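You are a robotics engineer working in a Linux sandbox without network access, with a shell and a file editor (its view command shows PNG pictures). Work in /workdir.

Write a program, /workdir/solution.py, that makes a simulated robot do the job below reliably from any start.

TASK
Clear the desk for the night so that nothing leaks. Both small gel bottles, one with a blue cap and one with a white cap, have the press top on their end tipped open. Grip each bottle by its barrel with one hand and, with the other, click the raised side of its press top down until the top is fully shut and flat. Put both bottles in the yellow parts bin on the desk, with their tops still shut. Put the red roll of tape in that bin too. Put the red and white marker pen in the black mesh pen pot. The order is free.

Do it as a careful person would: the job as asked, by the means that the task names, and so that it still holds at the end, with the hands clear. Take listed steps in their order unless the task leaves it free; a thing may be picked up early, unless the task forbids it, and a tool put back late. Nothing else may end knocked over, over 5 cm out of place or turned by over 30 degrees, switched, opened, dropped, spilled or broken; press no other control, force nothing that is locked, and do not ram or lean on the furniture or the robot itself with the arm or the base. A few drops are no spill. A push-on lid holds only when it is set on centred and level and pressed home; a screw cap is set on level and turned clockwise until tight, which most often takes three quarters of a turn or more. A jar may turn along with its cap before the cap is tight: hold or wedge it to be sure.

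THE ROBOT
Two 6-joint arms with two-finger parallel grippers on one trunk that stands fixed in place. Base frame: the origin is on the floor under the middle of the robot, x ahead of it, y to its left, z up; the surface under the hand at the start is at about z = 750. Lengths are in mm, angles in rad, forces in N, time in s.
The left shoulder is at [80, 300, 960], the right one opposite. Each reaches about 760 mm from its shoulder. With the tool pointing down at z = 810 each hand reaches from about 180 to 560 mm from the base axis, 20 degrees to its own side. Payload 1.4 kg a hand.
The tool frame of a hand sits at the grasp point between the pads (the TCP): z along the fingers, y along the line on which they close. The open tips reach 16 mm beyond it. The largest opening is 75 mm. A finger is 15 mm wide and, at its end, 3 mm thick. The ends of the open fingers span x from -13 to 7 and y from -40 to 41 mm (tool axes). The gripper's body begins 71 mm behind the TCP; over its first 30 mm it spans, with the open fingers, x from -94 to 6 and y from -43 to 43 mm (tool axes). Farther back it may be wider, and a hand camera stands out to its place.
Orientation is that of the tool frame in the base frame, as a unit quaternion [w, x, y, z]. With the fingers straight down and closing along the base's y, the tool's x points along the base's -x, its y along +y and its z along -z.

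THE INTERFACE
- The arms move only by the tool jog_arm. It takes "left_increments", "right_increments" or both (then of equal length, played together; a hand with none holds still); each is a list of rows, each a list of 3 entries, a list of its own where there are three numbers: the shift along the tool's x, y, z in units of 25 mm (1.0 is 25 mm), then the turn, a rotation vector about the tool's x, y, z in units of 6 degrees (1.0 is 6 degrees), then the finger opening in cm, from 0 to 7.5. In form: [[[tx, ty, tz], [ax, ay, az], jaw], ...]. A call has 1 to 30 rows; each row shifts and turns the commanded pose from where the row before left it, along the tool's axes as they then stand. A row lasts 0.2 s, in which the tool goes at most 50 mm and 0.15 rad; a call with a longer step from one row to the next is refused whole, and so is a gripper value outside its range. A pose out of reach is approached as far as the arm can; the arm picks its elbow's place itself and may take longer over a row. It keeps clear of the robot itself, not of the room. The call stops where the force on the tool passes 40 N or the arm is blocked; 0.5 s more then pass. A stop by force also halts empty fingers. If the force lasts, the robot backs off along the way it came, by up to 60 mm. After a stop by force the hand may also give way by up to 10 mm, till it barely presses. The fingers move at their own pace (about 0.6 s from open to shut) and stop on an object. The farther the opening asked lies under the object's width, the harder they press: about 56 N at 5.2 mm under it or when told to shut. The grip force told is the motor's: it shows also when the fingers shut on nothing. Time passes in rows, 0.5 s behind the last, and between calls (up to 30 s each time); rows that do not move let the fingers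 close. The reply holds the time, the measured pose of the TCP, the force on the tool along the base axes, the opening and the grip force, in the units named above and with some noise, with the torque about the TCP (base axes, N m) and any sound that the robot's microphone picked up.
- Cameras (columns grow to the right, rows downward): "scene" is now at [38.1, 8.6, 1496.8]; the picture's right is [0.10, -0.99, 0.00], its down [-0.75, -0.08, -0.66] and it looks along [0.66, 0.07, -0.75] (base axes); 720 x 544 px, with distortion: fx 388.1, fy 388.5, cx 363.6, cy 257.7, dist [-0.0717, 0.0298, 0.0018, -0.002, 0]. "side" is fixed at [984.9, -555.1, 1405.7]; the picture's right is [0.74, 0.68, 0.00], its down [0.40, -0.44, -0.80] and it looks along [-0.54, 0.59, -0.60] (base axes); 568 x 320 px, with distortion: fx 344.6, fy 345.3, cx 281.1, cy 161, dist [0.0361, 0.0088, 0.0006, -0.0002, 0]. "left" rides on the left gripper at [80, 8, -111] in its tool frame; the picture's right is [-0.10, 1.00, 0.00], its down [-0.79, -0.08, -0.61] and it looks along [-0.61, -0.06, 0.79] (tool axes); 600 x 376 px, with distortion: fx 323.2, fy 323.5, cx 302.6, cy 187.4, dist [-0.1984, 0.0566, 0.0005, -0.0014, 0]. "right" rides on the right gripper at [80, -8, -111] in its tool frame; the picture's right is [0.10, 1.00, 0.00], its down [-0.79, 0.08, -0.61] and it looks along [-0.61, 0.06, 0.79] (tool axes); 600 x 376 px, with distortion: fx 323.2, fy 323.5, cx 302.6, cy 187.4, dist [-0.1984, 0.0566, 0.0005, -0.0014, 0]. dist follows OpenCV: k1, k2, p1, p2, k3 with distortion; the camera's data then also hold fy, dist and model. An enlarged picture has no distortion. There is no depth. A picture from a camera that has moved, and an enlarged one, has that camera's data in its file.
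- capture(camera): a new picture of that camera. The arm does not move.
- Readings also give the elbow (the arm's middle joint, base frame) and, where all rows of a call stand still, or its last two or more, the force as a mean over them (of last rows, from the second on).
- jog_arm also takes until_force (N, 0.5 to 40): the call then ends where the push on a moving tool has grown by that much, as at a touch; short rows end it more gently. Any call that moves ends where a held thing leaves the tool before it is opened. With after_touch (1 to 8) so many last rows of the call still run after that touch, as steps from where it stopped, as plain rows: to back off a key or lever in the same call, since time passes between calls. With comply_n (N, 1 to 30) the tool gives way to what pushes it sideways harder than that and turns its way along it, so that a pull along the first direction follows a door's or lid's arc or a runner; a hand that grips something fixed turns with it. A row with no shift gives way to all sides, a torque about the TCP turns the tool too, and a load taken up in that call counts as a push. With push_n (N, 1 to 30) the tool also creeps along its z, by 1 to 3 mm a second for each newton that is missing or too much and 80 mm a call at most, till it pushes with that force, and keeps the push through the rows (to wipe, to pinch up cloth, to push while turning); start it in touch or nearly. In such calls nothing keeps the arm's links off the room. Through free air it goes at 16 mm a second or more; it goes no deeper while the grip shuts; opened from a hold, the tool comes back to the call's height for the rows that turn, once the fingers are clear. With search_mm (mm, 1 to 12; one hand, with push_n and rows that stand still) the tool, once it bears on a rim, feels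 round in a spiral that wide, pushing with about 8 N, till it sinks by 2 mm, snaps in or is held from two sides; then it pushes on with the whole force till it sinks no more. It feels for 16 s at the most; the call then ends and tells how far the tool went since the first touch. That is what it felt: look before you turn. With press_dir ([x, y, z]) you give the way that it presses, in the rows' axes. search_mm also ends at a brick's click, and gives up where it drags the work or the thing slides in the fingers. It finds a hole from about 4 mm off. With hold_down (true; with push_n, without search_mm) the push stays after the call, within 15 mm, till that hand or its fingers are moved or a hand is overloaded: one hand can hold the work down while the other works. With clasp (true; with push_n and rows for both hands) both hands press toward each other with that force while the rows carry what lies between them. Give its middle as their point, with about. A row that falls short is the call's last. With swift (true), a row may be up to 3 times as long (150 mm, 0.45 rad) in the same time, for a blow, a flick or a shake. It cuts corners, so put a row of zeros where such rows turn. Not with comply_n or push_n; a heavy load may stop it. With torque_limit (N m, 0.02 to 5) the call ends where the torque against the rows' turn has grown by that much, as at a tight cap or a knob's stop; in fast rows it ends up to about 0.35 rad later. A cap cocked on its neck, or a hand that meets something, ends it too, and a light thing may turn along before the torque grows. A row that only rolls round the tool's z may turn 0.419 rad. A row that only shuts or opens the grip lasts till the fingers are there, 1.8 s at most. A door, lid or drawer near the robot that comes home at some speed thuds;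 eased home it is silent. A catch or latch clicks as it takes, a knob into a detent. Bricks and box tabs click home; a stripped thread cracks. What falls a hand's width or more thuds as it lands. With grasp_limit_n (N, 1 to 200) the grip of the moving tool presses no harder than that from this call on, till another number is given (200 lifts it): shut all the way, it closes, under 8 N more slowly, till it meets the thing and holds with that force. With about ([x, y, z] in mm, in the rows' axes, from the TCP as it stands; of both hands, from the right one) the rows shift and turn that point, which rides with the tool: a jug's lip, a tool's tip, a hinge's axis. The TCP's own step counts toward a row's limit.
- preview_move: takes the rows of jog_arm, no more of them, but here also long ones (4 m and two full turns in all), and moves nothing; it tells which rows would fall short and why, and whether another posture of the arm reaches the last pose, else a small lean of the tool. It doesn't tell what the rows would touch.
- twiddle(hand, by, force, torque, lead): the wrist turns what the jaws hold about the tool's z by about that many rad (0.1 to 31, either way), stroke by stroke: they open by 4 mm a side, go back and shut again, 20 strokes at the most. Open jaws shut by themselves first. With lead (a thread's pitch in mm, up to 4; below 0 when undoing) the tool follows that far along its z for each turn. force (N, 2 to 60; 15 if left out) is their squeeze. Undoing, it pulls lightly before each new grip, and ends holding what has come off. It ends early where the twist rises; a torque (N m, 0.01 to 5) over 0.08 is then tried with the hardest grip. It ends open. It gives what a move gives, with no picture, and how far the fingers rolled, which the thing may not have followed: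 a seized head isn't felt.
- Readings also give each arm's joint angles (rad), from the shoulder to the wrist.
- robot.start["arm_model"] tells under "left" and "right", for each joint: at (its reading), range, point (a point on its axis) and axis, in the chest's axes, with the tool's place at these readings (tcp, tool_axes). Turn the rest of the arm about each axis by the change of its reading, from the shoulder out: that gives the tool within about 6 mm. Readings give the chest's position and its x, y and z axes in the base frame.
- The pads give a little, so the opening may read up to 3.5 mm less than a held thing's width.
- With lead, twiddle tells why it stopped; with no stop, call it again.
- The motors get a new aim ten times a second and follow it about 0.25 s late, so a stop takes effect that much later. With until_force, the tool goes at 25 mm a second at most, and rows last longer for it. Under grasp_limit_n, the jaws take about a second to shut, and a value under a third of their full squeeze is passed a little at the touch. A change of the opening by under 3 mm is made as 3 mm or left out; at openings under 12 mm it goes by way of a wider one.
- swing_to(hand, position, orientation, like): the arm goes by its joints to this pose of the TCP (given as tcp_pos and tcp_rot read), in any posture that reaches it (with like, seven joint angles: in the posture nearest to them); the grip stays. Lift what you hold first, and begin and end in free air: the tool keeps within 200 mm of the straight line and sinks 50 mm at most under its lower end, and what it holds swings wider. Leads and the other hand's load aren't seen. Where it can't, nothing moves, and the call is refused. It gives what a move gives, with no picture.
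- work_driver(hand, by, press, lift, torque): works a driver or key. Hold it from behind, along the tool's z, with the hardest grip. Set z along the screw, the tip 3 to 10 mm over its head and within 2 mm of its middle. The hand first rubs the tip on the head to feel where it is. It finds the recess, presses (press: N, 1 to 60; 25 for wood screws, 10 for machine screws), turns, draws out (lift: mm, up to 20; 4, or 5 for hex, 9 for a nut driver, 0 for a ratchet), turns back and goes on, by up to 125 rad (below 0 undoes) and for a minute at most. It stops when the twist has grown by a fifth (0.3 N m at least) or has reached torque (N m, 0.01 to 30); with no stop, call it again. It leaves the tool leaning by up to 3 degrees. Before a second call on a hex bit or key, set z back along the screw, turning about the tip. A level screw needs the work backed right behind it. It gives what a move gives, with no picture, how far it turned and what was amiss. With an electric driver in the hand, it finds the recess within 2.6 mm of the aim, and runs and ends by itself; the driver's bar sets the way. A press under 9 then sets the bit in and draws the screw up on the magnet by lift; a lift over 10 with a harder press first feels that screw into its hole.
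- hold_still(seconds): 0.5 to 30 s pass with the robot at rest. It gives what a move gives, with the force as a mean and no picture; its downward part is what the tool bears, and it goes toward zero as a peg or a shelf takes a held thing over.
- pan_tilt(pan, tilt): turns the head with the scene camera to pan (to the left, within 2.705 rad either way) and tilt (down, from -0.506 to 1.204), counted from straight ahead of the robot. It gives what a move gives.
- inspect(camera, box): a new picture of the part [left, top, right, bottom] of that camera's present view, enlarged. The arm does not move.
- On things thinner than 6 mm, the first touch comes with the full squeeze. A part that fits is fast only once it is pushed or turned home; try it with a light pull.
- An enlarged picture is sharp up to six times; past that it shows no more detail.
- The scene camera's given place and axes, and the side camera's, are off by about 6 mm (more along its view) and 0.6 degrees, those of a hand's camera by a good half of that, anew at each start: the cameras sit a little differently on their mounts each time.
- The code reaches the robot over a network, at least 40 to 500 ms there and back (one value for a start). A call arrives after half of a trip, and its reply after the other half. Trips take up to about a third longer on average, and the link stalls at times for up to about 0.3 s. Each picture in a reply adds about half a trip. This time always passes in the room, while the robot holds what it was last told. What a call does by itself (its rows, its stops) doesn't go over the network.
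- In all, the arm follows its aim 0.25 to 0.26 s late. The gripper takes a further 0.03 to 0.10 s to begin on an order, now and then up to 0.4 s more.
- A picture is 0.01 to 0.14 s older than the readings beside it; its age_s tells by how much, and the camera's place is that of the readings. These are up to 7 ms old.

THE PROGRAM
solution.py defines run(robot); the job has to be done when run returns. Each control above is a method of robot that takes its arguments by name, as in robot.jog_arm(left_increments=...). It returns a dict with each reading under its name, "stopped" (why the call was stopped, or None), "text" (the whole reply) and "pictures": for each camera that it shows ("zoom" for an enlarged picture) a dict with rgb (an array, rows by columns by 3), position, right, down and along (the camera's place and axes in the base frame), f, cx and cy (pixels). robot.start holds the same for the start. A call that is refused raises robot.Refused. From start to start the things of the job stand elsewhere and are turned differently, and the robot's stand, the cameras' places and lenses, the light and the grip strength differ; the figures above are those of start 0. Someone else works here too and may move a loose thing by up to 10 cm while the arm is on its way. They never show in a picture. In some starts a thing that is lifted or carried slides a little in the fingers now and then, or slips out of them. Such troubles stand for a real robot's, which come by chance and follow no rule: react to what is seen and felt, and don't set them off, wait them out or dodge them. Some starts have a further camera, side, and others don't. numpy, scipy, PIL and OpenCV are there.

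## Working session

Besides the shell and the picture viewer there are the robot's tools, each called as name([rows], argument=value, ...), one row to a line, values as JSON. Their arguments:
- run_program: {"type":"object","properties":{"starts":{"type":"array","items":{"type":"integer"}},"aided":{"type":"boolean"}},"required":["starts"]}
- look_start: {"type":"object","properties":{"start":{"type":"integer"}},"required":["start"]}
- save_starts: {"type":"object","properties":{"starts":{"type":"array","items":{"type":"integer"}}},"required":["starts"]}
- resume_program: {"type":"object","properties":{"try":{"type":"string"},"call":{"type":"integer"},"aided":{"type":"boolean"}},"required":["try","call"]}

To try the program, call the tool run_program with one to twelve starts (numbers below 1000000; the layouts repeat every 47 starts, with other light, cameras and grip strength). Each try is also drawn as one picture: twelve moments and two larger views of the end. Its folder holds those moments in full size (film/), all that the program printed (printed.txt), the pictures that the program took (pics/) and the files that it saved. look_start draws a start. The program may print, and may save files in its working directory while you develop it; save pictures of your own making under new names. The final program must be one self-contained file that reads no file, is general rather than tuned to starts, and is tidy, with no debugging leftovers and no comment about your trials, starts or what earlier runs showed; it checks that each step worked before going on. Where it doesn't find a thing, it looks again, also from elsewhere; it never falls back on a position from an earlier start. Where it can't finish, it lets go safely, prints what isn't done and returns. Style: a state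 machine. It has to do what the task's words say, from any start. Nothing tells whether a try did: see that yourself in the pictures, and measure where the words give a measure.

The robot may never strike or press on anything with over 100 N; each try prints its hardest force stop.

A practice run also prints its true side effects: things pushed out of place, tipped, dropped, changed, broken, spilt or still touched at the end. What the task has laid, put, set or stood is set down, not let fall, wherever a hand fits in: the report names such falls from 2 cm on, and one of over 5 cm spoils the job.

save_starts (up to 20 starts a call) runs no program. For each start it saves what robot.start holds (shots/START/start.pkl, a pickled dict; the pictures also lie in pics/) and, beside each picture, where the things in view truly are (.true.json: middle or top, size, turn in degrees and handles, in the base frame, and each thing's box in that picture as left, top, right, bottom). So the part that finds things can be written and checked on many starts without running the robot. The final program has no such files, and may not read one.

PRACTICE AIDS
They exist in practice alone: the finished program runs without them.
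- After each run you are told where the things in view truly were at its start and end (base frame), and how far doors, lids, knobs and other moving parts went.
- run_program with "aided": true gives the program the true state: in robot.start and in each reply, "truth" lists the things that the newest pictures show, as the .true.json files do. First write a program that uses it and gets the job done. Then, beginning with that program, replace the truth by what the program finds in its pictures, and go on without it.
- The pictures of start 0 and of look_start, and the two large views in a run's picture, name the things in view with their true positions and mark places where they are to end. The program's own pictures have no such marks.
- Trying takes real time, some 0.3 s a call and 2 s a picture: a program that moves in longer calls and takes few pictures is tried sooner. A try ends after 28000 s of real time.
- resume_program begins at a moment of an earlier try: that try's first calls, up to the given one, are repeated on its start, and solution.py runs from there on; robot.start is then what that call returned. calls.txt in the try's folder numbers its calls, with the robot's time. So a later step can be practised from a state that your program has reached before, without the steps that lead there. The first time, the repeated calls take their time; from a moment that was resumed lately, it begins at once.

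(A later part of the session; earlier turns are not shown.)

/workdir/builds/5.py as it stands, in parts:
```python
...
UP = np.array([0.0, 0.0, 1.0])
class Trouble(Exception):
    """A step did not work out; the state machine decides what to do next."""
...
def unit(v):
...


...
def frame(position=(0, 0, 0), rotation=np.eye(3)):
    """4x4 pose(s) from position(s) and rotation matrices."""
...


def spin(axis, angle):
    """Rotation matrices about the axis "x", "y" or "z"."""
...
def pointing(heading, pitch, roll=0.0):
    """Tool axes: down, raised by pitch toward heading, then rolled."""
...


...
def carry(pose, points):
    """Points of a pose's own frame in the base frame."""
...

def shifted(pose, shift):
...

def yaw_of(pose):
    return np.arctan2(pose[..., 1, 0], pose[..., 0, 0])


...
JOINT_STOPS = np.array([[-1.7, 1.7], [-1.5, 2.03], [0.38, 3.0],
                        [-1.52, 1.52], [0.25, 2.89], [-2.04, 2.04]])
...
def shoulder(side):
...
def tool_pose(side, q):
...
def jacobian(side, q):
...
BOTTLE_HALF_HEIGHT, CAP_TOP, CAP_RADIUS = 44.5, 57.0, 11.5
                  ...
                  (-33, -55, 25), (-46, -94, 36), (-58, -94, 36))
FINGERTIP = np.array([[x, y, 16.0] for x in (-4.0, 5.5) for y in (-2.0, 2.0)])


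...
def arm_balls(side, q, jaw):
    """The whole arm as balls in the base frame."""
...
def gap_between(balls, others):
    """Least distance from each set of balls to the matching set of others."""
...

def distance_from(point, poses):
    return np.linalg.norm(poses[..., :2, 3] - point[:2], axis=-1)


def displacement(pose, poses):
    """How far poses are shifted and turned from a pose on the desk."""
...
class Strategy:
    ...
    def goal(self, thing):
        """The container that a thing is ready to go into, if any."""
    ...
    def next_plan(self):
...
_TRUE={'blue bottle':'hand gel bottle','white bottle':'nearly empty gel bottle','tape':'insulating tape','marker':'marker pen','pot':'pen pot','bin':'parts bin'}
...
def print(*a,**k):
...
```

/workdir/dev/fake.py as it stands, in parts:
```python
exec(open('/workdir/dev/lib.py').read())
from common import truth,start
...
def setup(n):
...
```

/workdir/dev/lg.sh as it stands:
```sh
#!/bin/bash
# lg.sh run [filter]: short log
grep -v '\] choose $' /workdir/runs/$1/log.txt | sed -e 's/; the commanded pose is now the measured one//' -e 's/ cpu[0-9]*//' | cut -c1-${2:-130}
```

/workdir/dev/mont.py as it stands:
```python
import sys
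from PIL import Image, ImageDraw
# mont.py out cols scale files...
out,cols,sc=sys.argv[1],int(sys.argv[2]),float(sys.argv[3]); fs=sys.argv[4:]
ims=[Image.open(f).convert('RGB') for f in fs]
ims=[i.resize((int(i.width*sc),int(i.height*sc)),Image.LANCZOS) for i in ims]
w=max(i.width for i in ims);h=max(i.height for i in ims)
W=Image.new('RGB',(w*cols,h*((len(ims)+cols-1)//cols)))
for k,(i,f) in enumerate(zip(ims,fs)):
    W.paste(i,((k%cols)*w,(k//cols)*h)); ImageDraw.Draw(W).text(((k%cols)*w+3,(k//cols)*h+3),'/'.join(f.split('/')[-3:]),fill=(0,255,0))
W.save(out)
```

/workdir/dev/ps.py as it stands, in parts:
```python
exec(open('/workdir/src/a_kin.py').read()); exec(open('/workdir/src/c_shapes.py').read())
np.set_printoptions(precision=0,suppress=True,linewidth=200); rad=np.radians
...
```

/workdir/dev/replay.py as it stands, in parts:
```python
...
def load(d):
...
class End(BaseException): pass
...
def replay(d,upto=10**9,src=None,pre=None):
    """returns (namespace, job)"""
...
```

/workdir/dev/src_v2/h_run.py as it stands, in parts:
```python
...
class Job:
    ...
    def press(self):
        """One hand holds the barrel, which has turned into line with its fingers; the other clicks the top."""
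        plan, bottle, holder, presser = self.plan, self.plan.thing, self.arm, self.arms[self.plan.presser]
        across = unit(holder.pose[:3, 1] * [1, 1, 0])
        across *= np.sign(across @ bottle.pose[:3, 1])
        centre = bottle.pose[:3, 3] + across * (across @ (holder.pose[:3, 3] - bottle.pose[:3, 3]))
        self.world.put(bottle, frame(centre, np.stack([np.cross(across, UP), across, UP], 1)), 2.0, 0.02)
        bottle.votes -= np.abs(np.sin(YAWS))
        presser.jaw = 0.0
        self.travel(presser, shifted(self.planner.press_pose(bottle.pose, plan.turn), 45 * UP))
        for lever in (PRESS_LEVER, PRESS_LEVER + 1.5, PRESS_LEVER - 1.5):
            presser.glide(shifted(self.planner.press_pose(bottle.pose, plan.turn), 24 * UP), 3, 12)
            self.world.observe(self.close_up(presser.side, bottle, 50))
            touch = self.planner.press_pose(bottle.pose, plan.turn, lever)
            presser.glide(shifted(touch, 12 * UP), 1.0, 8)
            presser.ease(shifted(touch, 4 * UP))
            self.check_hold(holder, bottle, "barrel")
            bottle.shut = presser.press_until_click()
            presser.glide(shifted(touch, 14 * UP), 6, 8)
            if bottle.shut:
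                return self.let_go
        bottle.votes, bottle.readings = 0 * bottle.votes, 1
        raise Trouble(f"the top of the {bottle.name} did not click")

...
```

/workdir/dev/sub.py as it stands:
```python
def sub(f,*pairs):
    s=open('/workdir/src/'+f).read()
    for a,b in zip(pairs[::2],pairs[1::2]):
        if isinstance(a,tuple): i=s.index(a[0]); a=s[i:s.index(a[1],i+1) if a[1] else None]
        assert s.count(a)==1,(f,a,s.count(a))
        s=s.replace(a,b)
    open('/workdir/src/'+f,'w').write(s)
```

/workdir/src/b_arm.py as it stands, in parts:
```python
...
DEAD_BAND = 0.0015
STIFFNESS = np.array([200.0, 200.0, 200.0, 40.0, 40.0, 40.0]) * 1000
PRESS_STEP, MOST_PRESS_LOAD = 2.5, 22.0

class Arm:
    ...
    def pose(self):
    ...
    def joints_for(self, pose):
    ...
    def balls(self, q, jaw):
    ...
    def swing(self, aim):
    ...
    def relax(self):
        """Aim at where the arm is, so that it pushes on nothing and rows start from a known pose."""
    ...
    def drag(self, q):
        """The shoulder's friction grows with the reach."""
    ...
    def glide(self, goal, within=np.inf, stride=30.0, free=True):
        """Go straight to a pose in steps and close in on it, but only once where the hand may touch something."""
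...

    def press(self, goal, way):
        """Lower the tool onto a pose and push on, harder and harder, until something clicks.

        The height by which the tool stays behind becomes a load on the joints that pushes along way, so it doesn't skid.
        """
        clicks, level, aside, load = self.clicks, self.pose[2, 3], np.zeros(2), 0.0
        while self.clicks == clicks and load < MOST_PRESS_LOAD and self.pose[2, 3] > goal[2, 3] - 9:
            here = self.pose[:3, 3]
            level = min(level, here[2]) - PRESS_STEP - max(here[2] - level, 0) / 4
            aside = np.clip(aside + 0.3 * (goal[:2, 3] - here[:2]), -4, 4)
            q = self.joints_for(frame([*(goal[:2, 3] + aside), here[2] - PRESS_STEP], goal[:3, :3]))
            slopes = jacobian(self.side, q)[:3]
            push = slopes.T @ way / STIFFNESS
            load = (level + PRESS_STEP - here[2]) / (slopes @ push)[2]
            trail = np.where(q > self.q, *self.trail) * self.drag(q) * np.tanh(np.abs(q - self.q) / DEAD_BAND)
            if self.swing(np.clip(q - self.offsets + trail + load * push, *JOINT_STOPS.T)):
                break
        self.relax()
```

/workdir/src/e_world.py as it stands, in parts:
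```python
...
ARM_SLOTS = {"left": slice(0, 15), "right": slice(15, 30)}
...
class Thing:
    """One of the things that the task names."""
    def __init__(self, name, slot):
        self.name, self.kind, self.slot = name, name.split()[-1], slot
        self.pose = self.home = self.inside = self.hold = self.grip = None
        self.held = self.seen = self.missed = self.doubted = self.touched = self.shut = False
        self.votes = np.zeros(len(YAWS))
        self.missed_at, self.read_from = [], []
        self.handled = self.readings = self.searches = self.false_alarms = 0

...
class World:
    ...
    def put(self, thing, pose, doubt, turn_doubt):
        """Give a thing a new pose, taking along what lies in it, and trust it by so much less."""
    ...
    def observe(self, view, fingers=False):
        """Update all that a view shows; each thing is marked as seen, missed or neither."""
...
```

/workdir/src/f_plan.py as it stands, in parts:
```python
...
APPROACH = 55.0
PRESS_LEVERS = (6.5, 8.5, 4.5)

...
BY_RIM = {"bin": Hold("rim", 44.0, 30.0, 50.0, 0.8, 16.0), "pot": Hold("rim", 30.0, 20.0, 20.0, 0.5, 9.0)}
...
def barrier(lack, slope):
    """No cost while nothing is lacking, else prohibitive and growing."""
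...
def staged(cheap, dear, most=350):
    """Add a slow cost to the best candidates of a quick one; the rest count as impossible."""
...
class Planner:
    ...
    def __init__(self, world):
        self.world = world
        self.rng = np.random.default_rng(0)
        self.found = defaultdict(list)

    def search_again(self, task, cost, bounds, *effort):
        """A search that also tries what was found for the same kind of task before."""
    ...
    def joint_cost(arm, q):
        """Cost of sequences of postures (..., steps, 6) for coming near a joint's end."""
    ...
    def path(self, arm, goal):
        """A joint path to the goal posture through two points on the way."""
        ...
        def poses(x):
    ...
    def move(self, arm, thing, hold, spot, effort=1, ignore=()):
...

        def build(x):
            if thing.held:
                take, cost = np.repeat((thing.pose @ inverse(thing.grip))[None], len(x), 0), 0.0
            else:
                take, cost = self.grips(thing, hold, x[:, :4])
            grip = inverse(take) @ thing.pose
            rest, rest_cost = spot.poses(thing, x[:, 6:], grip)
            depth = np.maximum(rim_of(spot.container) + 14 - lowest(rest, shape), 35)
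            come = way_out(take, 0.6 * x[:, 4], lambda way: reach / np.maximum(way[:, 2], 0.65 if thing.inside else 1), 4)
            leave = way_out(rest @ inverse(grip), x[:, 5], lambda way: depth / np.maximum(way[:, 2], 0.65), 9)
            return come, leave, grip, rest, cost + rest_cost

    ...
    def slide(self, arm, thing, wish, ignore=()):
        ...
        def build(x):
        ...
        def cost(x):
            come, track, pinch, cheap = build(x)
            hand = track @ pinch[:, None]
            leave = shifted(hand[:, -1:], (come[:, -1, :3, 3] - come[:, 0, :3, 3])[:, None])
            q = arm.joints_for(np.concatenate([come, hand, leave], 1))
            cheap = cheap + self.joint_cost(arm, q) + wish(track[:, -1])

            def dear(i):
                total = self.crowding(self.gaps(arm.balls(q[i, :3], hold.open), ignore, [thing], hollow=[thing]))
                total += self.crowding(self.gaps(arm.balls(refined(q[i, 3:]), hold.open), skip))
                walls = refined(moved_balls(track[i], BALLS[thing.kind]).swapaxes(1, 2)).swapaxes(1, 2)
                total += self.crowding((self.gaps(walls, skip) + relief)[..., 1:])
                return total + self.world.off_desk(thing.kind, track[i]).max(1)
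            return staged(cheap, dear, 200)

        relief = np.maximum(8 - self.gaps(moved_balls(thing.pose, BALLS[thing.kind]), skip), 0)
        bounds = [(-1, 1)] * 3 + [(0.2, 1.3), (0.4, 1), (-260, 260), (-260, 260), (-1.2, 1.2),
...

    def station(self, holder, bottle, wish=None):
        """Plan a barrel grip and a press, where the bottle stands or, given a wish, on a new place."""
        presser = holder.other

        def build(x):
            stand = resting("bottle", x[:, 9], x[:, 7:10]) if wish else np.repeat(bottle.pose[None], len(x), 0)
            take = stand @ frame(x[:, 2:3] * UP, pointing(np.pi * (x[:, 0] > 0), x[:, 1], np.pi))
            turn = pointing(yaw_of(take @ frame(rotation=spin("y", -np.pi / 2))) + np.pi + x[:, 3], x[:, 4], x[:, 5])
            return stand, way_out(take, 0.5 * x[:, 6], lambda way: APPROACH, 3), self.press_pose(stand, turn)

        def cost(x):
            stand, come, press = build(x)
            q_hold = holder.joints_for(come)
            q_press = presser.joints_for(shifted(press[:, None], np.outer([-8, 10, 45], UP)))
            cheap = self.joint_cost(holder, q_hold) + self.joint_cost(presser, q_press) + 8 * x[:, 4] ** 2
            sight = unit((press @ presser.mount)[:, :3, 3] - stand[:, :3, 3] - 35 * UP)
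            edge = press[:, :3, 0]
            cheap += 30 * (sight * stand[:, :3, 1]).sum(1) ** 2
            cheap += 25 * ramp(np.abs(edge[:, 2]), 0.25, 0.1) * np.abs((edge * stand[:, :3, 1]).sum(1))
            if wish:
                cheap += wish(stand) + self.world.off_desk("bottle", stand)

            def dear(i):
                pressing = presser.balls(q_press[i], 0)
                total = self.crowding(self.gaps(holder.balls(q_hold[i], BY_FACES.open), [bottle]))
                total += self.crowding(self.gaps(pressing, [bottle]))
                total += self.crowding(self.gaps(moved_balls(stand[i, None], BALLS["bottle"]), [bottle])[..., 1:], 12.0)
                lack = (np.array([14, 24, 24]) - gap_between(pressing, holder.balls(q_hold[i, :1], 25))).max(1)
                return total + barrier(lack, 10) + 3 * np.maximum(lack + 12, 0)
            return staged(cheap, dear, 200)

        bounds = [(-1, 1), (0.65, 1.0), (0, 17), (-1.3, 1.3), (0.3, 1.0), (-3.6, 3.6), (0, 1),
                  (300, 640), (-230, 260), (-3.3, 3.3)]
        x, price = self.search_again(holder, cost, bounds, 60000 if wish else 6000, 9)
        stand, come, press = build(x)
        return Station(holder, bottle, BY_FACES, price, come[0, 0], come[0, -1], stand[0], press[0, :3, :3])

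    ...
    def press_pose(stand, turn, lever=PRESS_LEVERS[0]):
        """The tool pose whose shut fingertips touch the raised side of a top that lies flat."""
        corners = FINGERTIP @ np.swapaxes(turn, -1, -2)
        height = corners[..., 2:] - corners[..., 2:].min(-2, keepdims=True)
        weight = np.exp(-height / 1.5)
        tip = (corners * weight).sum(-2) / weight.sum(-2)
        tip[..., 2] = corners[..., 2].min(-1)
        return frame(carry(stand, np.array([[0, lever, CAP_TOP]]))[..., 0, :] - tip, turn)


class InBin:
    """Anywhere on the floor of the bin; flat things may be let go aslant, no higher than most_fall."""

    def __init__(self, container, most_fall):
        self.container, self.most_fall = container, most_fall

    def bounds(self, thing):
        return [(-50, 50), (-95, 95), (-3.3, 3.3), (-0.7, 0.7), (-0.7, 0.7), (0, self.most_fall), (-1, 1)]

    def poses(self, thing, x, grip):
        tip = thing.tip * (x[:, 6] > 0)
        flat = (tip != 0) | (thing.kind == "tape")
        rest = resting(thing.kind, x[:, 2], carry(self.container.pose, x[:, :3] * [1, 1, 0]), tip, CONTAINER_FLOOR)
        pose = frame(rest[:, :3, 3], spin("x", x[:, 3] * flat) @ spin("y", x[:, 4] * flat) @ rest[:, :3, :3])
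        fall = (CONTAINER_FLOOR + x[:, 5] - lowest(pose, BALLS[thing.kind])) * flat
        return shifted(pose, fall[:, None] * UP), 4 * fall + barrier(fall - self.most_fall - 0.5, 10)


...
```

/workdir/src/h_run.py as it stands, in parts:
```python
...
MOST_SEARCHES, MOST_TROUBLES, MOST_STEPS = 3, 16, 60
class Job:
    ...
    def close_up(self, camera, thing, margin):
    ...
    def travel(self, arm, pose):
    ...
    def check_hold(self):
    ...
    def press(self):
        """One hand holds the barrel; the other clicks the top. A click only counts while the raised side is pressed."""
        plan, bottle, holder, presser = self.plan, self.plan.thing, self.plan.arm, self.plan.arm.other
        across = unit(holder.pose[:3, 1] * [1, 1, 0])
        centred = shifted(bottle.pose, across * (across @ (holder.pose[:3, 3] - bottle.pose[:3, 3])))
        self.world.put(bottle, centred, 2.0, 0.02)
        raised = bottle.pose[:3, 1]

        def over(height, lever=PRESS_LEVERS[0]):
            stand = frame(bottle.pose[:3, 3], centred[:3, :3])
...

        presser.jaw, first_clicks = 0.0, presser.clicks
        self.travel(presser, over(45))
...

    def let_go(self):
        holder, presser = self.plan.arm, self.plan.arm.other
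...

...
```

```bash
cd /workdir && cat > dev/snap.py <<'E'
# snap.py run call build : replay a try up to a call and keep the job's state in dev/snaps/<run>_<call>.pkl
import sys,pickle,io,os; sys.path.insert(0,'/workdir/dev')
from replay import *
def dump(ns,job):
    class P(pickle.Pickler):
        def persistent_id(s,o):
            if isinstance(o,type) and ns.get(o.__name__) is o and o.__name__ not in('defaultdict',): return 'C'+o.__name__
            if type(o).__name__=='_Rec': return 'R'
            if type(o).__name__=='function': return 'N'
            if type(o).__name__=='Hold': return 'H'+o.name+'%g'%o.open
    f=io.BytesIO(); P(f).dump(job); return f.getvalue()
d=sys.argv[1]; calls=sorted(map(int,sys.argv[2].split(',')))
os.makedirs('dev/snaps',exist_ok=True)
def pre(ns):
    J=ns['Job']
    for name in 'review choose approach grip transport set_down slide press let_go confirm read_labels search recover'.split():
        def w(f,name=name):
            def g(self):
                if self.robot.n in calls:
                    open('dev/snaps/%s_%d.pkl'%(os.path.basename(d),self.robot.n),'wb').write(pickle.dumps((name,dump(ns,self)))); print('saved',self.robot.n,name); calls.remove(self.robot.n)
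                    if not calls: raise End('done')
                return f(self)
            g.__name__=name; return g
        setattr(J,name,w(getattr(J,name)))
replay(d,src=sys.argv[3],pre=pre)
E
cat > dev/resume_stub.py <<'E'

# ======== resume stub
import io as _io
def _restore(robot,path):
    name,blob=_pk.load(open(path,'rb')); G=globals()
    holds={h.name+'%g'%h.open:h for h in [v for v in G.values() if isinstance(v,Hold)]+list(BY_RIM.values())}
    class U(_pk.Unpickler):
        def persistent_load(s,p): return G[p[1:]] if p[0]=='C' else robot if p=='R' else holds[p[1:]] if p[0]=='H' else None
    job=U(_io.BytesIO(blob)).load(); w=job.world
    for s,a in w.arms.items(): a.errors=w.errors[ARM_SLOTS[s]]
    for t in w.things.values(): t.__dict__={**Thing(t.name,t.slot).__dict__,**t.__dict__}
    job.planner.found.clear()
    return job,name
def _run(robot):
    job,name=_restore(robot,_SNAP)
    if 'experiment' in globals(): return experiment(job)
    state,troubles=getattr(job,_FROM or name),0
    while state:
        try: state=state()
        except (Trouble,robot.Refused) as trouble:
            print('trouble:',trouble); troubles+=1; state=job.recover if troubles<MOST_TROUBLES else job.finish
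E
cat > mkr.sh <<'E'
#!/bin/bash
# mkr.sh snap [experiment.py|-] [state]: build a solution.py that goes on from a snapshot
cd /workdir; cat src/*.py dev/hook.py dev/resume_stub.py > solution.py
echo "_SNAP='/workdir/dev/snaps/$1.pkl'; _FROM='$3'" >> solution.py
[ -n "$2" ] && [ "$2" != - ] && cat $2 >> solution.py
python3 -m py_compile solution.py && echo ok
E
chmod +x mkr.sh
(OMP_NUM_THREADS=1 python3 dev/snap.py runs/022_start8 145,155,441 builds/5.py | grep -E "saved|done|end|diverg" > /tmp/s8.txt 2>&1 &) ; (OMP_NUM_THREADS=1 python3 dev/snap.py runs/022_start6 119,373 builds/5.py | grep -E "saved|done|end|diverg" > /tmp/s6.txt 2>&1 &)
cat > /tmp/e.py <<'E'
exec(open('/workdir/dev/sub.py').read())
sub('b_arm.py',
 'STIFFNESS = np.array([200.0, 200.0, 200.0, 40.0, 40.0, 40.0]) * 1000\nPRESS_STEP, MOST_PRESS_LOAD = 2.5, 22.0',
 'STIFFNESS = np.array([80.0, 80.0, 80.0, 10.0, 10.0, 10.0]) * 1000\nPRESS_STEP, PRESS_FORCE, MOST_PRESS_FORCE = 2.5, 8.0, 12.0',
 ('    def press(self, goal, way):',None),
'''    def bend(self, q):
        """By how much the aim must lead postures for the tool to push down with one newton."""
        here, there = (tool_pose(self.side, q[..., None, :] + step * np.eye(6))[..., 2, 3] for step in (0, 1e-5))
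        return (here - there) / 1e-5 / STIFFNESS

    def press(self, goal):
        """Lower the tool onto a pose and push on, harder and harder; tells whether something clicked.

        The height by which the tool stays behind becomes a load on the joints that pushes straight down.
        """
        clicks, level, aside, force = self.clicks, self.pose[2, 3], np.zeros(2), 0.0
        with suppress(self.robot.Refused):
            while self.clicks == clicks and force < MOST_PRESS_FORCE and self.pose[2, 3] > goal[2, 3] - 10:
                here = self.pose[:3, 3]
                level = min(level, here[2]) - PRESS_STEP - max(here[2] - level, 0) / 4
                aside = np.clip(aside + 0.3 * (goal[:2, 3] - here[:2]), -4, 4)
                q = self.joints_for(frame([*(goal[:2, 3] + aside), here[2] - PRESS_STEP], goal[:3, :3]))
                bend = self.bend(q)
                force = (here[2] - level - PRESS_STEP) / (bend ** 2 @ STIFFNESS)
                need = q - self.q + force * bend
                trail = np.where(need > 0, *self.trail) * self.drag(q) * np.tanh(np.abs(need) / DEAD_BAND)
                if self.swing(np.clip(q - self.offsets + trail + force * bend, *JOINT_STOPS.T)):
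                    break
        clicked = self.clicks > clicks
        self.relax()
        return clicked
''')
sub('c_shapes.py','FINGERTIP = np.array([[x, y, 16.0] for x in (-4.0, 5.5) for y in (-2.0, 2.0)])\n','')
sub('f_plan.py','PRESS_LEVERS = (6.5, 8.5, 4.5)','PRESS_LEVERS = (8.5, 12.0, 5.5)',
 ('    def station(self','        def build(x):\n            stand'),
'''    def station(self, holder, bottle, wish=None):
        """Plan a barrel grip and a press, where the bottle stands or, given a wish, on a new place.

        The long edge of the shut fingertips is laid across the raised rim of the top, its outer end a little lower.
        """
        presser = holder.other

''',
 ('            turn = pointing(yaw_of(take @','            return stand, way_out'),
'''            inward = x[:, 3] > 0
            turn = (spin("z", yaw_of(stand) + np.pi * (inward + 0.5) + x[:, 4])
                    @ spin("y", np.where(inward, -x[:, 10], x[:, 10])) @ spin("x", np.pi + x[:, 5]))
''',
 ('            cheap = self.joint_cost(holder, q_hold) + self','            if wish:'),
'''            cheap = self.joint_cost(holder, q_hold) + self.joint_cost(presser, q_press)
            cheap += 60 * x[:, 4] ** 2 + 10 * x[:, 5] ** 2 + 900 * (x[:, 10] - 0.08) ** 2
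            cheap += 0.1 * np.maximum(distance_from(shoulder(presser.side), stand) - 430, 0)
            cheap += sum(70 * (arm is holder) * (distance_from(place, stand) < 50) for arm, place in bottle.failed_at)
''',
 ('                lack = (np.array([14, 24, 24])','            return staged(cheap, dear, 200)\n\n        bounds = [(-1, 1), (0.65'),
'''                lack = (np.array([14, 24, 24]) - gap_between(pressing, holder.balls(q_hold[i, :1], 25))).max(1)
                aim = q_press[i, 0] - presser.offsets + PRESS_FORCE * presser.bend(q_press[i, 0])
                held = arm_balls(holder.side, q_hold[i, 0] - holder.offsets, 25)
                total += 4 * np.maximum(14 - gap_between(arm_balls(presser.side, aim, 0), held), 0)
                return total + barrier(lack, 10) + 3 * np.maximum(lack + 12, 0)
''',
 ('        bounds = [(-1, 1), (0.65','        x, price = self.search_again(holder'),
'''        bounds = [(-1, 1), (0.65, 1.0), (0, 17), (-1, 1), (-0.5, 0.5), (-0.8, 0.8), (0, 1),
                  (300, 640), (-230, 260), (-3.3, 3.3), (0.0, 0.22)]
''',
 ('        """The tool pose whose shut fingertips touch','\n\nclass InBin'),
'''        """The tool pose in which the middle of the fingertips' lower edge touches a top that lies flat."""
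        tip = turn[..., 0] * 0.5 - turn[..., 1] * 2.5 * np.tanh(turn[..., 2:, 1] / 0.15) + turn[..., 2] * 16
        return frame(carry(stand, np.array([[0, lever, CAP_TOP]]))[..., 0, :] - tip, turn)
''')
sub('g_job.py','''def distance_from(point, poses):
    return np.linalg.norm(poses[..., :2, 3] - point[:2], axis=-1)


''','')
sub('a_kin.py','def yaw_of(pose):','''def distance_from(point, poses):
    return np.linalg.norm(poses[..., :2, 3] - point[:2], axis=-1)


def yaw_of(pose):''')
sub('e_world.py','self.missed_at, self.read_from = [], []','self.missed_at, self.failed_at, self.read_from = [], [], []')
sub('h_run.py',('        """One hand holds the barrel; the other clicks','        plan, bottle, holder'),'        """One hand holds the barrel; the other clicks the top."""\n',
 '        raised = bottle.pose[:3, 1]\n','',
 ('        presser.jaw, first_clicks','    def let_go'),
'''        presser.jaw = 0.0
        self.travel(presser, over(45))
        for lever in PRESS_LEVERS:
            presser.glide(over(26))
            self.world.observe(self.close_up(presser.side, bottle, 50))
            presser.glide(over(15, lever), 2.5)
            self.check_hold()
            bottle.shut = presser.press(over(0, lever))
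            if bottle.shut:
                return self.let_go
        bottle.votes, bottle.readings = 0 * bottle.votes, 1
        bottle.failed_at.append((holder, bottle.pose[:3, 3]))
        raise Trouble(f"the top of the {bottle.name} did not click")

''')
E
python3 /tmp/e.py; cat > dev/st1.py <<'E'
exec(open('/workdir/dev/fake.py').read())
for n in map(int,sys.argv[1:]):
    w,P=setup(n); b=w.things['blue bottle']
    for arm in w.arms.values():
        t=time.time(); s=P.station(arm,b,lambda p:0*p[:,0,0]); x=P.found[arm][-1]; pr=arm.other
        q=pr.joints_for(P.press_pose(s.stand,s.turn)); np.set_printoptions(precision=2)
        print(n,arm.side,'%.0f'%s.cost,x,'mm/N %.1f'%(pr.bend(q)**2@STIFFNESS),q,'%.1fs'%(time.time()-t))
E
OMP_NUM_THREADS=1 python3 dev/st1.py 0 3 6 8 21 43
```

```text
0 left 104 [  1.     0.91  12.57  -0.17  -0.4   -0.76   0.81 511.31 -73.59   1.32   0.13] mm/N 6.1 [0.28 0.52 1.9  0.02 1.23 1.01] 7.5s
0 right 59 [   0.91    0.9    12.8     0.99    0.32    0.79    0.31  485.24 -128.78   -1.36    0.01] mm/N 8.3 [0.62 0.86 1.34 0.2  1.28 1.28] 12.0s
3 left 1283 [ -0.57   0.91   8.2    0.19   0.11  -0.73   0.3  300.   132.52  -1.51   0.02] mm/N 5.2 [0.8  0.7  1.56 0.42 1.   0.78] 13.5s
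3 right 96 [ -1.     0.95  15.68  -0.22  -0.32   0.67   0.17 427.64  96.41   2.03   0.16] mm/N 3.9 [0.25 0.43 1.93 0.34 1.02 0.47] 11.2s
6 left 1390 [  0.35   0.74  10.65   0.41  -0.47   0.8    0.38 510.   260.     1.79   0.17] mm/N 11.8 [ 0.92  1.19  0.77  0.38  1.4  -1.97] 6.4s
6 right 5048 [  0.24   0.8    7.65  -0.86   0.03   0.37   0.27 571.8   46.77   2.71   0.08] mm/N 6.0 [0.42 0.92 1.   0.86 1.65 1.56] 1.4s
8 left 38 [  0.86   0.89  12.88  -0.19   0.02  -0.79   0.62 341.31 106.5    1.28   0.1 ] mm/N 6.4 [ 0.8   0.46  2.02 -0.09  1.29  1.14] 12.1s
8 right 64 [ -0.45   0.9    9.41  -0.28   0.04   0.8    0.3  312.89  64.57   1.93   0.05] mm/N 4.1 [ 0.43  0.05  2.58 -0.15  1.09  0.98] 7.6s
21 left 31 [ -0.75   0.89  10.95   0.87  -0.12  -0.77   0.4  392.85  43.17  -2.06   0.07] mm/N 6.3 [ 0.58  0.44  2.07 -0.09  1.27  1.34] 10.4s
21 right 29 [ -0.84   0.91   9.5   -0.08  -0.05   0.8    0.52 383.8  111.72   2.11   0.06] mm/N 4.0 [ 0.21  0.2   2.38 -0.05  1.02  0.85] 23.7s
43 left 103 [  0.07   0.89   7.8   -0.57  -0.09  -0.8    0.94 512.77  49.12   1.31   0.17] mm/N 7.1 [0.48 0.76 1.51 0.15 1.16 0.92] 7.7s
43 right 113 [ -1.     0.95  11.29   0.49   0.43  -0.74   0.98 486.26  14.71   1.77   0.12] mm/N 7.7 [ 0.65  0.43  2.08 -0.11  1.47 -1.86] 4.3s
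```

```bash
cd /workdir && cat /tmp/s8.txt /tmp/s6.txt; ls dev/snaps; cat > /tmp/e.py <<'E'
exec(open('/workdir/dev/sub.py').read())
sub('f_plan.py',
 ('            inward = x[:, 3] > 0','            return stand, way_out'),
'''            outward = np.sign(x[:, 3] + 1e-9)
            turn = (spin("z", yaw_of(stand) + outward * np.pi / 2 + x[:, 4]) @ spin("y", outward * x[:, 10])
                    @ spin("x", np.pi + outward * np.where(x[:, 0] > 0, -x[:, 5], x[:, 5])))
''',
 '10 * x[:, 5] ** 2 + 900','900',
 '(-0.5, 0.5), (-0.8, 0.8), (0, 1),','(-0.5, 0.5), (0.6, 0.95), (0, 1),')
E
python3 /tmp/e.py; OMP_NUM_THREADS=1 python3 dev/st1.py 0 3 6 8 21 43;cat /tmp/s8.txt /tmp/s6.txt; ls dev/snaps
```

```text
022_start6_119.pkl
022_start8_145.pkl
022_start8_155.pkl
0 left 53 [ -0.73   0.85  13.31  -0.57  -0.35   0.91   0.44 539.95 110.77  -1.68   0.12] mm/N 8.6 [0.49 1.06 1.06 0.24 1.03 1.24] 5.7s
0 right 37 [  -0.92    0.89    8.05    0.49    0.06    0.95    0.82  454.03 -168.61    1.81    0.08] mm/N 8.6 [ 0.7   0.85  1.48 -0.06  1.16  1.16] 7.2s
3 left 75 [  0.37   0.94   9.51   0.23  -0.05   0.75   0.01 435.51 216.41   1.52   0.1 ] mm/N 8.1 [0.8  1.09 0.86 0.52 1.2  0.99] 7.6s
3 right 62 [  0.05   0.95  13.57   0.34   0.29   0.79   0.6  431.61  91.06  -1.13   0.11] mm/N 6.6 [ 0.45  0.2   2.39 -0.18  1.22 -1.78] 6.9s
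6 left 136 [ -0.35   0.95  10.27   0.38  -0.4    0.93   0.88 507.29 260.    -1.42   0.02] mm/N 12.4 [ 0.85  1.22  0.74  0.31  1.19 -1.85] 7.9s
6 right 5045 [ -0.33   0.85  16.67   0.38   0.09   0.84   0.4  534.42  98.72   1.73   0.07] mm/N 5.3 [0.14 0.79 1.43 0.47 0.84 0.53] 1.5s
8 left 27 [ -0.93   0.88   9.9    0.73  -0.03   0.95   0.66 344.07 108.    -1.85   0.07] mm/N 8.4 [ 0.91  0.42  2.26 -0.45  1.25 -1.73] 9.5s
8 right 82 [  0.89   0.8   17.    -1.     0.25   0.92   0.4  378.96 -21.3   -1.12   0.06] mm/N 6.7 [ 0.57  0.36  2.36 -0.46  1.29  1.42] 8.3s
21 left 20 [ -0.94   0.87   8.69  -0.25  -0.04   0.95   0.32 399.78  22.39  -2.12   0.07] mm/N 6.4 [ 0.5   0.44  2.25 -0.42  1.14  1.33] 6.8s
21 right 18 [  0.96   0.88   8.51  -0.73  -0.07   0.84   0.02 388.49  88.5   -1.02   0.06] mm/N 4.2 [ 0.2   0.33  2.26 -0.03  0.92  0.91] 4.3s
43 left 55 [  0.85   0.92  15.12   0.16  -0.21   0.83   0.4  510.51 145.07   1.66   0.08] mm/N 7.8 [0.59 1.12 0.83 0.53 1.03 0.87] 3.5s
43 right 106 [ -0.42   0.94  16.55   0.78   0.17   0.78   0.12 490.12  12.15   1.78   0.06] mm/N 5.8 [0.37 0.64 1.7  0.18 1.07 0.89] 2.3s
saved 145 choose
saved 155 press
saved 441 choose
done
saved 119 choose
saved 373 choose
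done
022_start6_119.pkl
022_start6_373.pkl
022_start8_145.pkl
022_start8_155.pkl
022_start8_441.pkl
```

```bash
cd /workdir && cat > dev/x1.py <<'E'

_OFFS=[(-3,0),(0,0),(3,0),(5.5,0),(8.5,0)]
def experiment(job):
    state=getattr(job,_FROM or 'choose')
    while state.__name__!='press': state=state()
    print('PRESS AT CALL',job.robot.n)
    plan=job.plan; bottle,holder,presser=plan.thing,plan.arm,plan.arm.other
    _pk.dump(('press',_dump(job)),open('snap.pkl','wb'))
    across=unit(holder.pose[:3,1]*[1,1,0])
    centred=shifted(bottle.pose,across*(across@(holder.pose[:3,3]-bottle.pose[:3,3])))
    job.world.put(bottle,centred,2.0,0.02)
    def over(height,lever=8.5,side=0):
        stand=frame(bottle.pose[:3,3],centred[:3,:3])
        return shifted(job.planner.press_pose(stand,plan.turn,lever),height*UP+side*stand[:3,0])
    presser.jaw=0.0; job.travel(presser,over(45))
    presser.glide(over(26)); job.world.observe(job.close_up(presser.side,bottle,50))
    sw=presser.swing
    def swing(aim):
        r=sw(aim); tr=job.robot.truth; top=[v for k,v in tr.items() if bottle.name[:4] in k and 'press' in k][0]
        d=(presser.pose-over(0,0))[:3,3]@centred[:3,:3]; J=jacobian(presser.side,presser.q)
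        F=np.linalg.lstsq(J[:3].T,STIFFNESS*(presser.aim-presser.read),rcond=None)[0]@centred[:3,:3]
        print('  ',job.robot.n,'side,lever,h',d,'F',F,'read',np.array(presser.force)@centred[:3,:3],top['now'],tr[_TRUE[bottle.name]]['centre']); return r
    presser.swing=swing
    for lever,side in _OFFS:
        presser.glide(over(15,lever,side),2.5); print('try',lever,side)
        ok=presser.press(over(0,lever,side)); print('->',ok)
        presser.glide(shifted(presser.pose,15*UP))
        if ok: break
    job.robot.capture(camera=holder.side); job.robot.capture(camera=presser.side)
def _dump(job):
    G=globals()
    class P(_pk.Pickler):
        def persistent_id(s,o):
            if isinstance(o,type) and G.get(o.__name__) is o and o.__name__ not in('defaultdict',): return 'C'+o.__name__
            if type(o).__name__=='_Rec': return 'R'
            if type(o).__name__=='function': return 'N'
            if type(o).__name__=='Hold': return 'H'+o.name+'%g'%o.open
    f=_io.BytesIO(); P(f).dump(job); return f.getvalue()
E
./mkr.sh 022_start8_145 dev/x1.py; sed -n 143,149p runs/022_start8/calls.txt | cut -c1-150
```

```text
ok
143 293.8 s jog_arm
144 294.8 s swing_to
145 295.1 s inspect
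146 307.1 s jog_arm
147 308.1 s swing_to
148 308.4 s capture
149 309.8 s swing_to
```

resume_program(try="022_start8", call=145, aided=true)

```text
start 8: the program crashed; ended at 295 s after 0 calls; force stops 0; side effects: parts bin was pushed out of place; picture: runs/023_start8/film.png
truly, at the start (base frame, mm): hand gel bottle middle [588.0, -148.0, 794.0], turned 143.0 degrees; blue press top middle [588.0, -148.0, 850.0], turned to 20.0 degrees (shut 0.0, open 20.0); parts bin middle [712.0, 56.0, 812.0], turned -14.0 degrees; nearly empty gel bottle middle [433.0, 10.0, 794.0], turned 86.0 degrees; white press top middle [433.0, 10.0, 850.0], turned to 20.0 degrees (shut 0.0, open 20.0); insulating tape middle [272.0, 130.0, 759.0], turned -12.0 degrees; marker pen middle [493.0, -83.0, 759.0], turned -136.0 degrees; pen pot middle [483.0, 120.0, 799.0], turned -109.0 degrees; rechargeable battery middle [359.0, 400.0, 778.0], turned 140.0 degrees; rechargeable battery middle [385.0, 426.0, 778.0], turned 29.0 degrees; rechargeable battery middle [334.0, 426.0, 778.0], turned 103.0 degrees; large steel washer middle [520.0, 308.0, 752.0], turned -45.0 degrees; rechargeable battery middle [359.0, 451.0, 778.0], turned -8.0 degrees; battery rack middle [346.0, 438.0, 761.0], turned -45.0 degrees; rechargeable battery middle [308.0, 451.0, 778.0], turned 66.0 degrees; rechargeable battery middle [334.0, 477.0, 778.0], turned -45.0 degrees
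truly, at the end (base frame, mm): hand gel bottle middle [588.0, -148.0, 794.0], turned 143.0 degrees; blue press top middle [588.0, -148.0, 850.0], turned to 20.0 degrees (shut 0.0, open 20.0); parts bin middle [629.0, 118.0, 812.0], turned 1.0 degrees; nearly empty gel bottle middle [340.0, 64.0, 794.0], turned -54.0 degrees; white press top middle [340.0, 64.0, 850.0], turned to 20.0 degrees (shut 0.0, open 20.0); insulating tape middle [629.0, 170.0, 763.0], turned -17.0 degrees; marker pen middle [493.0, -83.0, 759.0], turned -136.0 degrees; pen pot middle [483.0, 120.0, 799.0], turned -109.0 degrees; rechargeable battery middle [359.0, 400.0, 778.0], turned 140.0 degrees; rechargeable battery middle [385.0, 426.0, 778.0], turned 29.0 degrees; rechargeable battery middle [334.0, 426.0, 778.0], turned 103.0 degrees; rechargeable battery middle [359.0, 451.0, 778.0], turned -8.0 degrees; test button middle [442.0, 491.0, 786.0], slid to -0.0 (shut 0.0, open 2.0); rechargeable battery middle [308.0, 451.0, 778.0], turned 66.0 degrees; rechargeable battery middle [334.0, 477.0, 778.0], turned -45.0 degrees; battery tester lid middle [478.0, 527.0, 806.0], turned to -0.0 degrees (shut 0.0, open 125.0)
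truly, parts that move: blue press top turns from 0 (shut) to 20 (open) degrees: 20 at the start, 20 to 20 on the way, 20 at the end; white press top turns from 0 (shut) to 20 (open) degrees: 20 at the start, 20 to 20 on the way, 20 at the end; test button slides from 0 (shut) to 2 (open) mm: -0 at the start, -0 to -0 on the way, -0 at the end; battery tester lid turns from 0 (shut) to 125 (open) degrees: -0 at the start, -0 to -0 on the way, -0 at the end
Traceback (most recent call last):
  File "solution.py", line 2269, in run
    try: _run(rec)
         ~~~~^^^^^
  File "solution.py", line 2288, in _run
    job,name=_restore(robot,_SNAP)
             ~~~~~~~~^^^^^^^^^^^^^
  File "solution.py", line 2282, in _restore
    job=U(_io.BytesIO(blob)).load(); w=job.world
TypeError: 'NoneType' object is not callable

calls 0 pictures 1 clock 295.1
Traceback (most recent call last):
  File "solution.py", line 2269, in run
    try: _run(rec)
         ~~~~^^^^^
  File "solution.py", line 2288, in _run
    job,name=_restore(robot,_SNAP)
             ~~~~~~~~^^^^^^^^^^^^^
  File "solution.py", line 2282, in _restore
    job=U(_io.BytesIO(blob)).load(); w=job.world
TypeError: 'NoneType' object is not callable
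```

```bash
cd /workdir && sed -i "s/if type(o).__name__=='function': return 'N'/if type(o).__name__=='function' and '<' in o.__qualname__: return 'N'/" dev/snap.py dev/x1.py
(OMP_NUM_THREADS=1 python3 dev/snap.py runs/022_start6 119,373 builds/5.py | grep -E "saved|done|end|diverg" > /tmp/s6.txt 2>&1 &)
time OMP_NUM_THREADS=1 python3 dev/snap.py runs/022_start8 145,441 builds/5.py | grep -E "saved|done|end|diverg"
./mkr.sh 022_start8_145 dev/x1.py; python3 -c "
import runpy
g=runpy.run_path('solution.py'); job,name=g['_restore'](None,g['_SNAP']); print(name,job.world.errors[:6],job.world.arms['left'].errors[:6], job.strategy.next_plan().cost)"
```

```text
saved 145 choose
saved 441 choose
done
ok
choose [ 0.  -0.   0.  -0.   0.1  0. ] [ 0.  -0.   0.  -0.   0.1  0. ] 16.29033915167228
real	3m10.042s
user	2m14.964s
sys	0m25.353s
```

resume_program(try="022_start8", call=145, aided=true)

```text
start 8: the program ran to its end; ended at 360 s after 51 calls; force stops 0; side effects: parts bin was pushed out of place; old gel bottle is still touched; picture: runs/024_start8/film.png
truly, at the start (base frame, mm): hand gel bottle middle [588.0, -148.0, 794.0], turned 143.0 degrees; blue press top middle [588.0, -148.0, 850.0], turned to 20.0 degrees (shut 0.0, open 20.0); parts bin middle [712.0, 56.0, 812.0], turned -14.0 degrees; nearly empty gel bottle middle [433.0, 10.0, 794.0], turned 86.0 degrees; white press top middle [433.0, 10.0, 850.0], turned to 20.0 degrees (shut 0.0, open 20.0); insulating tape middle [272.0, 130.0, 759.0], turned -12.0 degrees; marker pen middle [493.0, -83.0, 759.0], turned -136.0 degrees; pen pot middle [483.0, 120.0, 799.0], turned -109.0 degrees; rechargeable battery middle [359.0, 400.0, 778.0], turned 140.0 degrees;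 rechargeable battery middle [385.0, 426.0, 778.0], turned 29.0 degrees; rechargeable battery middle [334.0, 426.0, 778.0], turned 103.0 degrees; large steel washer middle [520.0, 308.0, 752.0], turned -45.0 degrees; rechargeable battery middle [359.0, 451.0, 778.0], turned -8.0 degrees; battery rack middle [346.0, 438.0, 761.0], turned -45.0 degrees; rechargeable battery middle [308.0, 451.0, 778.0], turned 66.0 degrees; rechargeable battery middle [334.0, 477.0, 778.0], turned -45.0 degrees
truly, at the end (base frame, mm): hand gel bottle middle [588.0, -148.0, 794.0], turned 143.0 degrees; blue press top middle [588.0, -148.0, 850.0], turned to 20.0 degrees (shut 0.0, open 20.0); parts bin middle [629.0, 118.0, 812.0], turned 1.0 degrees; nearly empty gel bottle middle [338.0, 63.0, 795.0], turned -52.0 degrees; white press top middle [338.0, 63.0, 850.0], turned to 0.0 degrees (shut 0.0, open 20.0); insulating tape middle [629.0, 170.0, 763.0], turned -17.0 degrees; marker pen middle [493.0, -83.0, 759.0], turned -136.0 degrees; pen pot middle [483.0, 120.0, 799.0], turned -109.0 degrees; white gel bottle cap middle [338.0, 63.0, 836.0], turned -52.0 degrees; large steel washer middle [520.0, 308.0, 752.0], turned -45.0 degrees; gel bottle cap middle [588.0, -148.0, 836.0], turned 143.0 degrees; rechargeable battery middle [359.0, 400.0, 778.0], turned 140.0 degrees; rechargeable battery middle [334.0, 426.0, 778.0], turned 103.0 degrees; rechargeable battery middle [385.0, 426.0, 778.0], turned 29.0 degrees; battery rack middle [346.0, 438.0, 761.0], turned -45.0 degrees; rechargeable battery middle [359.0, 451.0, 778.0], turned -8.0 degrees
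truly, parts that move: blue press top turns from 0 (shut) to 20 (open) degrees: 20 at the start, 20 to 20 on the way, 20 at the end; white press top turns from 0 (shut) to 20 (open) degrees: 20 at the start, -0 to 20 on the way, 0 at the end; test button slides from 0 (shut) to 2 (open) mm: -0 at the start, -0 to -0 on the way, -0 at the end; battery tester lid turns from 0 (shut) to 125 (open) degrees: -0 at the start, -0 to -0 on the way, -0 at the end
PRESS AT CALL 11
try -3 0
-> False
try 0 0
-> True
calls 51 pictures 5 clock 359.4
```

```bash
cd /workdir && dev/lg.sh 024_start8 200; ls runs/024_start8 runs/024_start8/pics; cat runs/024_start8/calls.txt | sed -n '143,160p'; cp runs/024_start8/snap.pkl dev/snaps/024.pkl; python3 dev/mont.py view/m.png 2 1 $(ls runs/024_start8/pics/*.png | tail -4)
```

```text
[0-0 t295] choose Station right barrel white bottle cost 16 at [338.   61.6]
[0-3 t308] approach bl:-3,-2/7(1.02) wh:-2,-2/3(0.90) ta:-2,-1 ma:-2,-2/0 po:-3,-2 bi:-3,-1/-0 w50.6
[3-11 t319] grip bl:-3,-2/7(1.02) wh:-1,-1/2(0.90) ta:-2,-1 ma:-2,-2/0 po:-3,-2 bi:-3,-1/-0 w24.5
PRESS AT CALL 11
   16 side,lever,h [-0.1 -3.4 14.5] F [ 0.4 -0.5 -1.2] read [-0.7  0.6  2.4] 20.0 [339.0, 63.0, 795.0]
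try -3 0
   17 side,lever,h [-0.2 -2.7 12. ] F [-0.3  0.3 -1.3] read [-0.2 -1.2  2.5] 20.0 [339.0, 63.0, 795.0]
   18 side,lever,h [ 0.3 -3.6  9.7] F [-0.  -0.1 -1.2] read [-0.1  0.1  2.5] 20.0 [339.0, 63.0, 795.0]
   19 side,lever,h [-0.3 -2.   6.3] F [-1.  -0.  -0.2] read [-0.8 -2.4  3. ] 20.0 [339.0, 63.0, 795.0]
   20 side,lever,h [ 0.2 -3.7  4.5] F [ 1.  -0.3 -2. ] read [0.1 0.7 1.8] 20.0 [339.0, 63.0, 795.0]
   21 side,lever,h [ 0.2 -1.8  1.7] F [-0.7  0.3 -1. ] read [-0.4  0.7  1.3] 20.0 [339.0, 63.0, 795.0]
   22 side,lever,h [-0.2 -4.7 -0.9] F [ 0.1 -0.1 -1.7] read [-0.3  1.9  2.8] 20.0 [339.0, 63.0, 795.0]
   23 side,lever,h [ 0.1 -2.7 -2.1] F [ 0.8  0.3 -1.5] read [-0.4 -0.5  3.6] 20.0 [339.0, 63.0, 795.0]
   24 side,lever,h [ 1.6 -4.3 -2.1] F [ 1.5  0.4 -2.4] read [-2.   1.3 -2.1] 20.0 [339.0, 63.0, 795.0]
   25 side,lever,h [ 1.  -2.6 -2.9] F [-0.7  0.9 -1.8] read [-0.9 -0.8  1.8] 20.0 [339.0, 63.0, 795.0]
   26 side,lever,h [ 0.9 -2.5 -3.2] F [-0.3  0.9 -2.9] read [ 0.5 -1.   5.6] 20.0 [339.0, 63.0, 795.0]
   27 side,lever,h [ 0.5 -2.3 -3.8] F [-0.2  0.9 -3.9] read [ 0.2 -0.4  5.6] 19.9 [339.0, 63.0, 795.0]
   28 side,lever,h [ 0.5 -2.3 -3.9] F [ 0.1  0.8 -5.2] read [-0.8 -0.1  2.1] 19.9 [339.0, 63.0, 795.0]
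   29 side,lever,h [ 0.1 -1.5 -4.3] F [ 0.2  0.2 -6.8] read [ 3.  -0.3  4.3] 19.9 [339.0, 63.0, 795.0]
   30 side,lever,h [ 0.1 -2.3 -5. ] F [ 0.5 -0.7 -8.8] read [ 0.  -0.3  9.4] 19.8 [338.0, 63.0, 795.0]
   31 side,lever,h [-0.2 -2.6 -6. ] F [  1.2   0.1 -11.5] read [-0.1  0.2 10.2] 19.5 [339.0, 63.0, 794.0]
   32 side,lever,h [-0.9 -1.4 -7.3] F [  1.4   0.2 -14.9] read [-1.3 -0.9 13.4] 19.2 [339.0, 63.0, 794.0]
   33 side,lever,h [ 2.4 -1.7 -2.6] F [-0.6  0.2  0.3] read [-1.5 -2.4 -0.3] 19.6 [339.0, 63.0, 795.0]
-> False
   34 side,lever,h [ 0.5 -1.5 13.9] F [1.2 0.3 0.8] read [ 0.1 -2.1 -1.7] 19.6 [339.0, 63.0, 795.0]
   35 side,lever,h [-1.1 -0.5 14.9] F [-0.3  0.7  1.8] read [-0.2 -2.  -1.8] 19.7 [339.0, 63.0, 795.0]
try 0 0
   36 side,lever,h [ 0.5  0.3 13.7] F [ 4.1  0.8 -3. ] read [-1.7 -1.1  1.8] 19.7 [339.0, 63.0, 795.0]
   37 side,lever,h [-1.  -0.4  8.7] F [-0.7  0.2 -0.4] read [ 2.1 -0.6 -1.8] 19.7 [339.0, 63.0, 795.0]
   38 side,lever,h [0.8 0.4 7.2] F [ 0.3  0.1 -1.7] read [-0.1 -0.4  2.3] 19.8 [339.0, 63.0, 795.0]
   39 side,lever,h [0.3 0.4 4.6] F [ 0.2  0.5 -1.9] read [ 2.1 -0.6  2.8] 19.8 [339.0, 63.0, 795.0]
   40 side,lever,h [-0.7 -0.5  1.8] F [ 0.   0.4 -2.3] read [ 1.4 -0.8  1.8] 19.8 [338.0, 63.0, 795.0]
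   41 side,lever,h [ 0.3  0.2 -0.6] F [ 0.4  0.2 -1.5] read [-0.   0.8  4.7] 19.8 [338.0, 63.0, 795.0]
   42 side,lever,h [ 1.3 -0.5 -0.9] F [ 0.9  0.5 -2.8] read [-0.   0.4  3.8] 19.8 [338.0, 63.0, 795.0]
   43 side,lever,h [ 1.1  0.2 -1.2] F [ 0.   0.9 -2.7] read [ 0.4 -0.7  5. ] 19.8 [338.0, 63.0, 795.0]
   44 side,lever,h [ 1.2  0.6 -1.7] F [-0.7  0.7 -3. ] read [-0.1 -1.5  5.5] 19.8 [338.0, 63.0, 795.0]
   45 side,lever,h [ 0.4  1.  -2.3] F [-0.1  0.5 -4.3] read [ 0.7 -1.5  2.9] 19.8 [338.0, 63.0, 795.0]
   46 side,lever,h [ 0.5  0.4 -2.7] F [ 0.7 -0.1 -5.6] read [-0.9 -0.7  5.6] 19.5 [338.0, 63.0, 795.0]
      [47] heard: click
   47 side,lever,h [-0.7  1.3 -4.9] F [-0.2 -0.1 -6.2] read [ 0.4 -1.1  5.6] -0.0 [338.0, 63.0, 795.0]
   48 side,lever,h [ 1.  -0.6 -3. ] F [-1.   0.9  0.4] read [-1.9 -1.9 -0.1] -0.0 [338.0, 63.0, 795.0]
-> True
   49 side,lever,h [ 1.2  1.1 12.4] F [-1.3  0.2  2.4] read [ 0.8  1.7 -0.8] 0.0 [338.0, 63.0, 795.0]
calls 51 pictures 5 clock 359.4
runs/024_start8:
calls.txt
film
film.png
log.txt
pics
printed.txt
rec.pkl
snap.pkl
solution.py

runs/024_start8/pics:
171_zoom.json
171_zoom.png
174_right.json
174_right.png
187_zoom.json
187_zoom.png
224_right.json
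224_right.png
225_left.json
225_left.png
143 293.8 s jog_arm
144 294.8 s swing_to
145 295.1 s inspect
146 306.9 s jog_arm
147 307.8 s swing_to
148 308.1 s capture
149 309.6 s swing_to
150 310.6 s swing_to
151 311.5 s swing_to
152 312.5 s swing_to
153 313.4 s swing_to
154 314.4 s swing_to
155 315.4 s swing_to
156 318.9 s jog_arm
157 323.1 s jog_arm
158 324.1 s swing_to
159 325.2 s swing_to
160 325.4 s inspect
```

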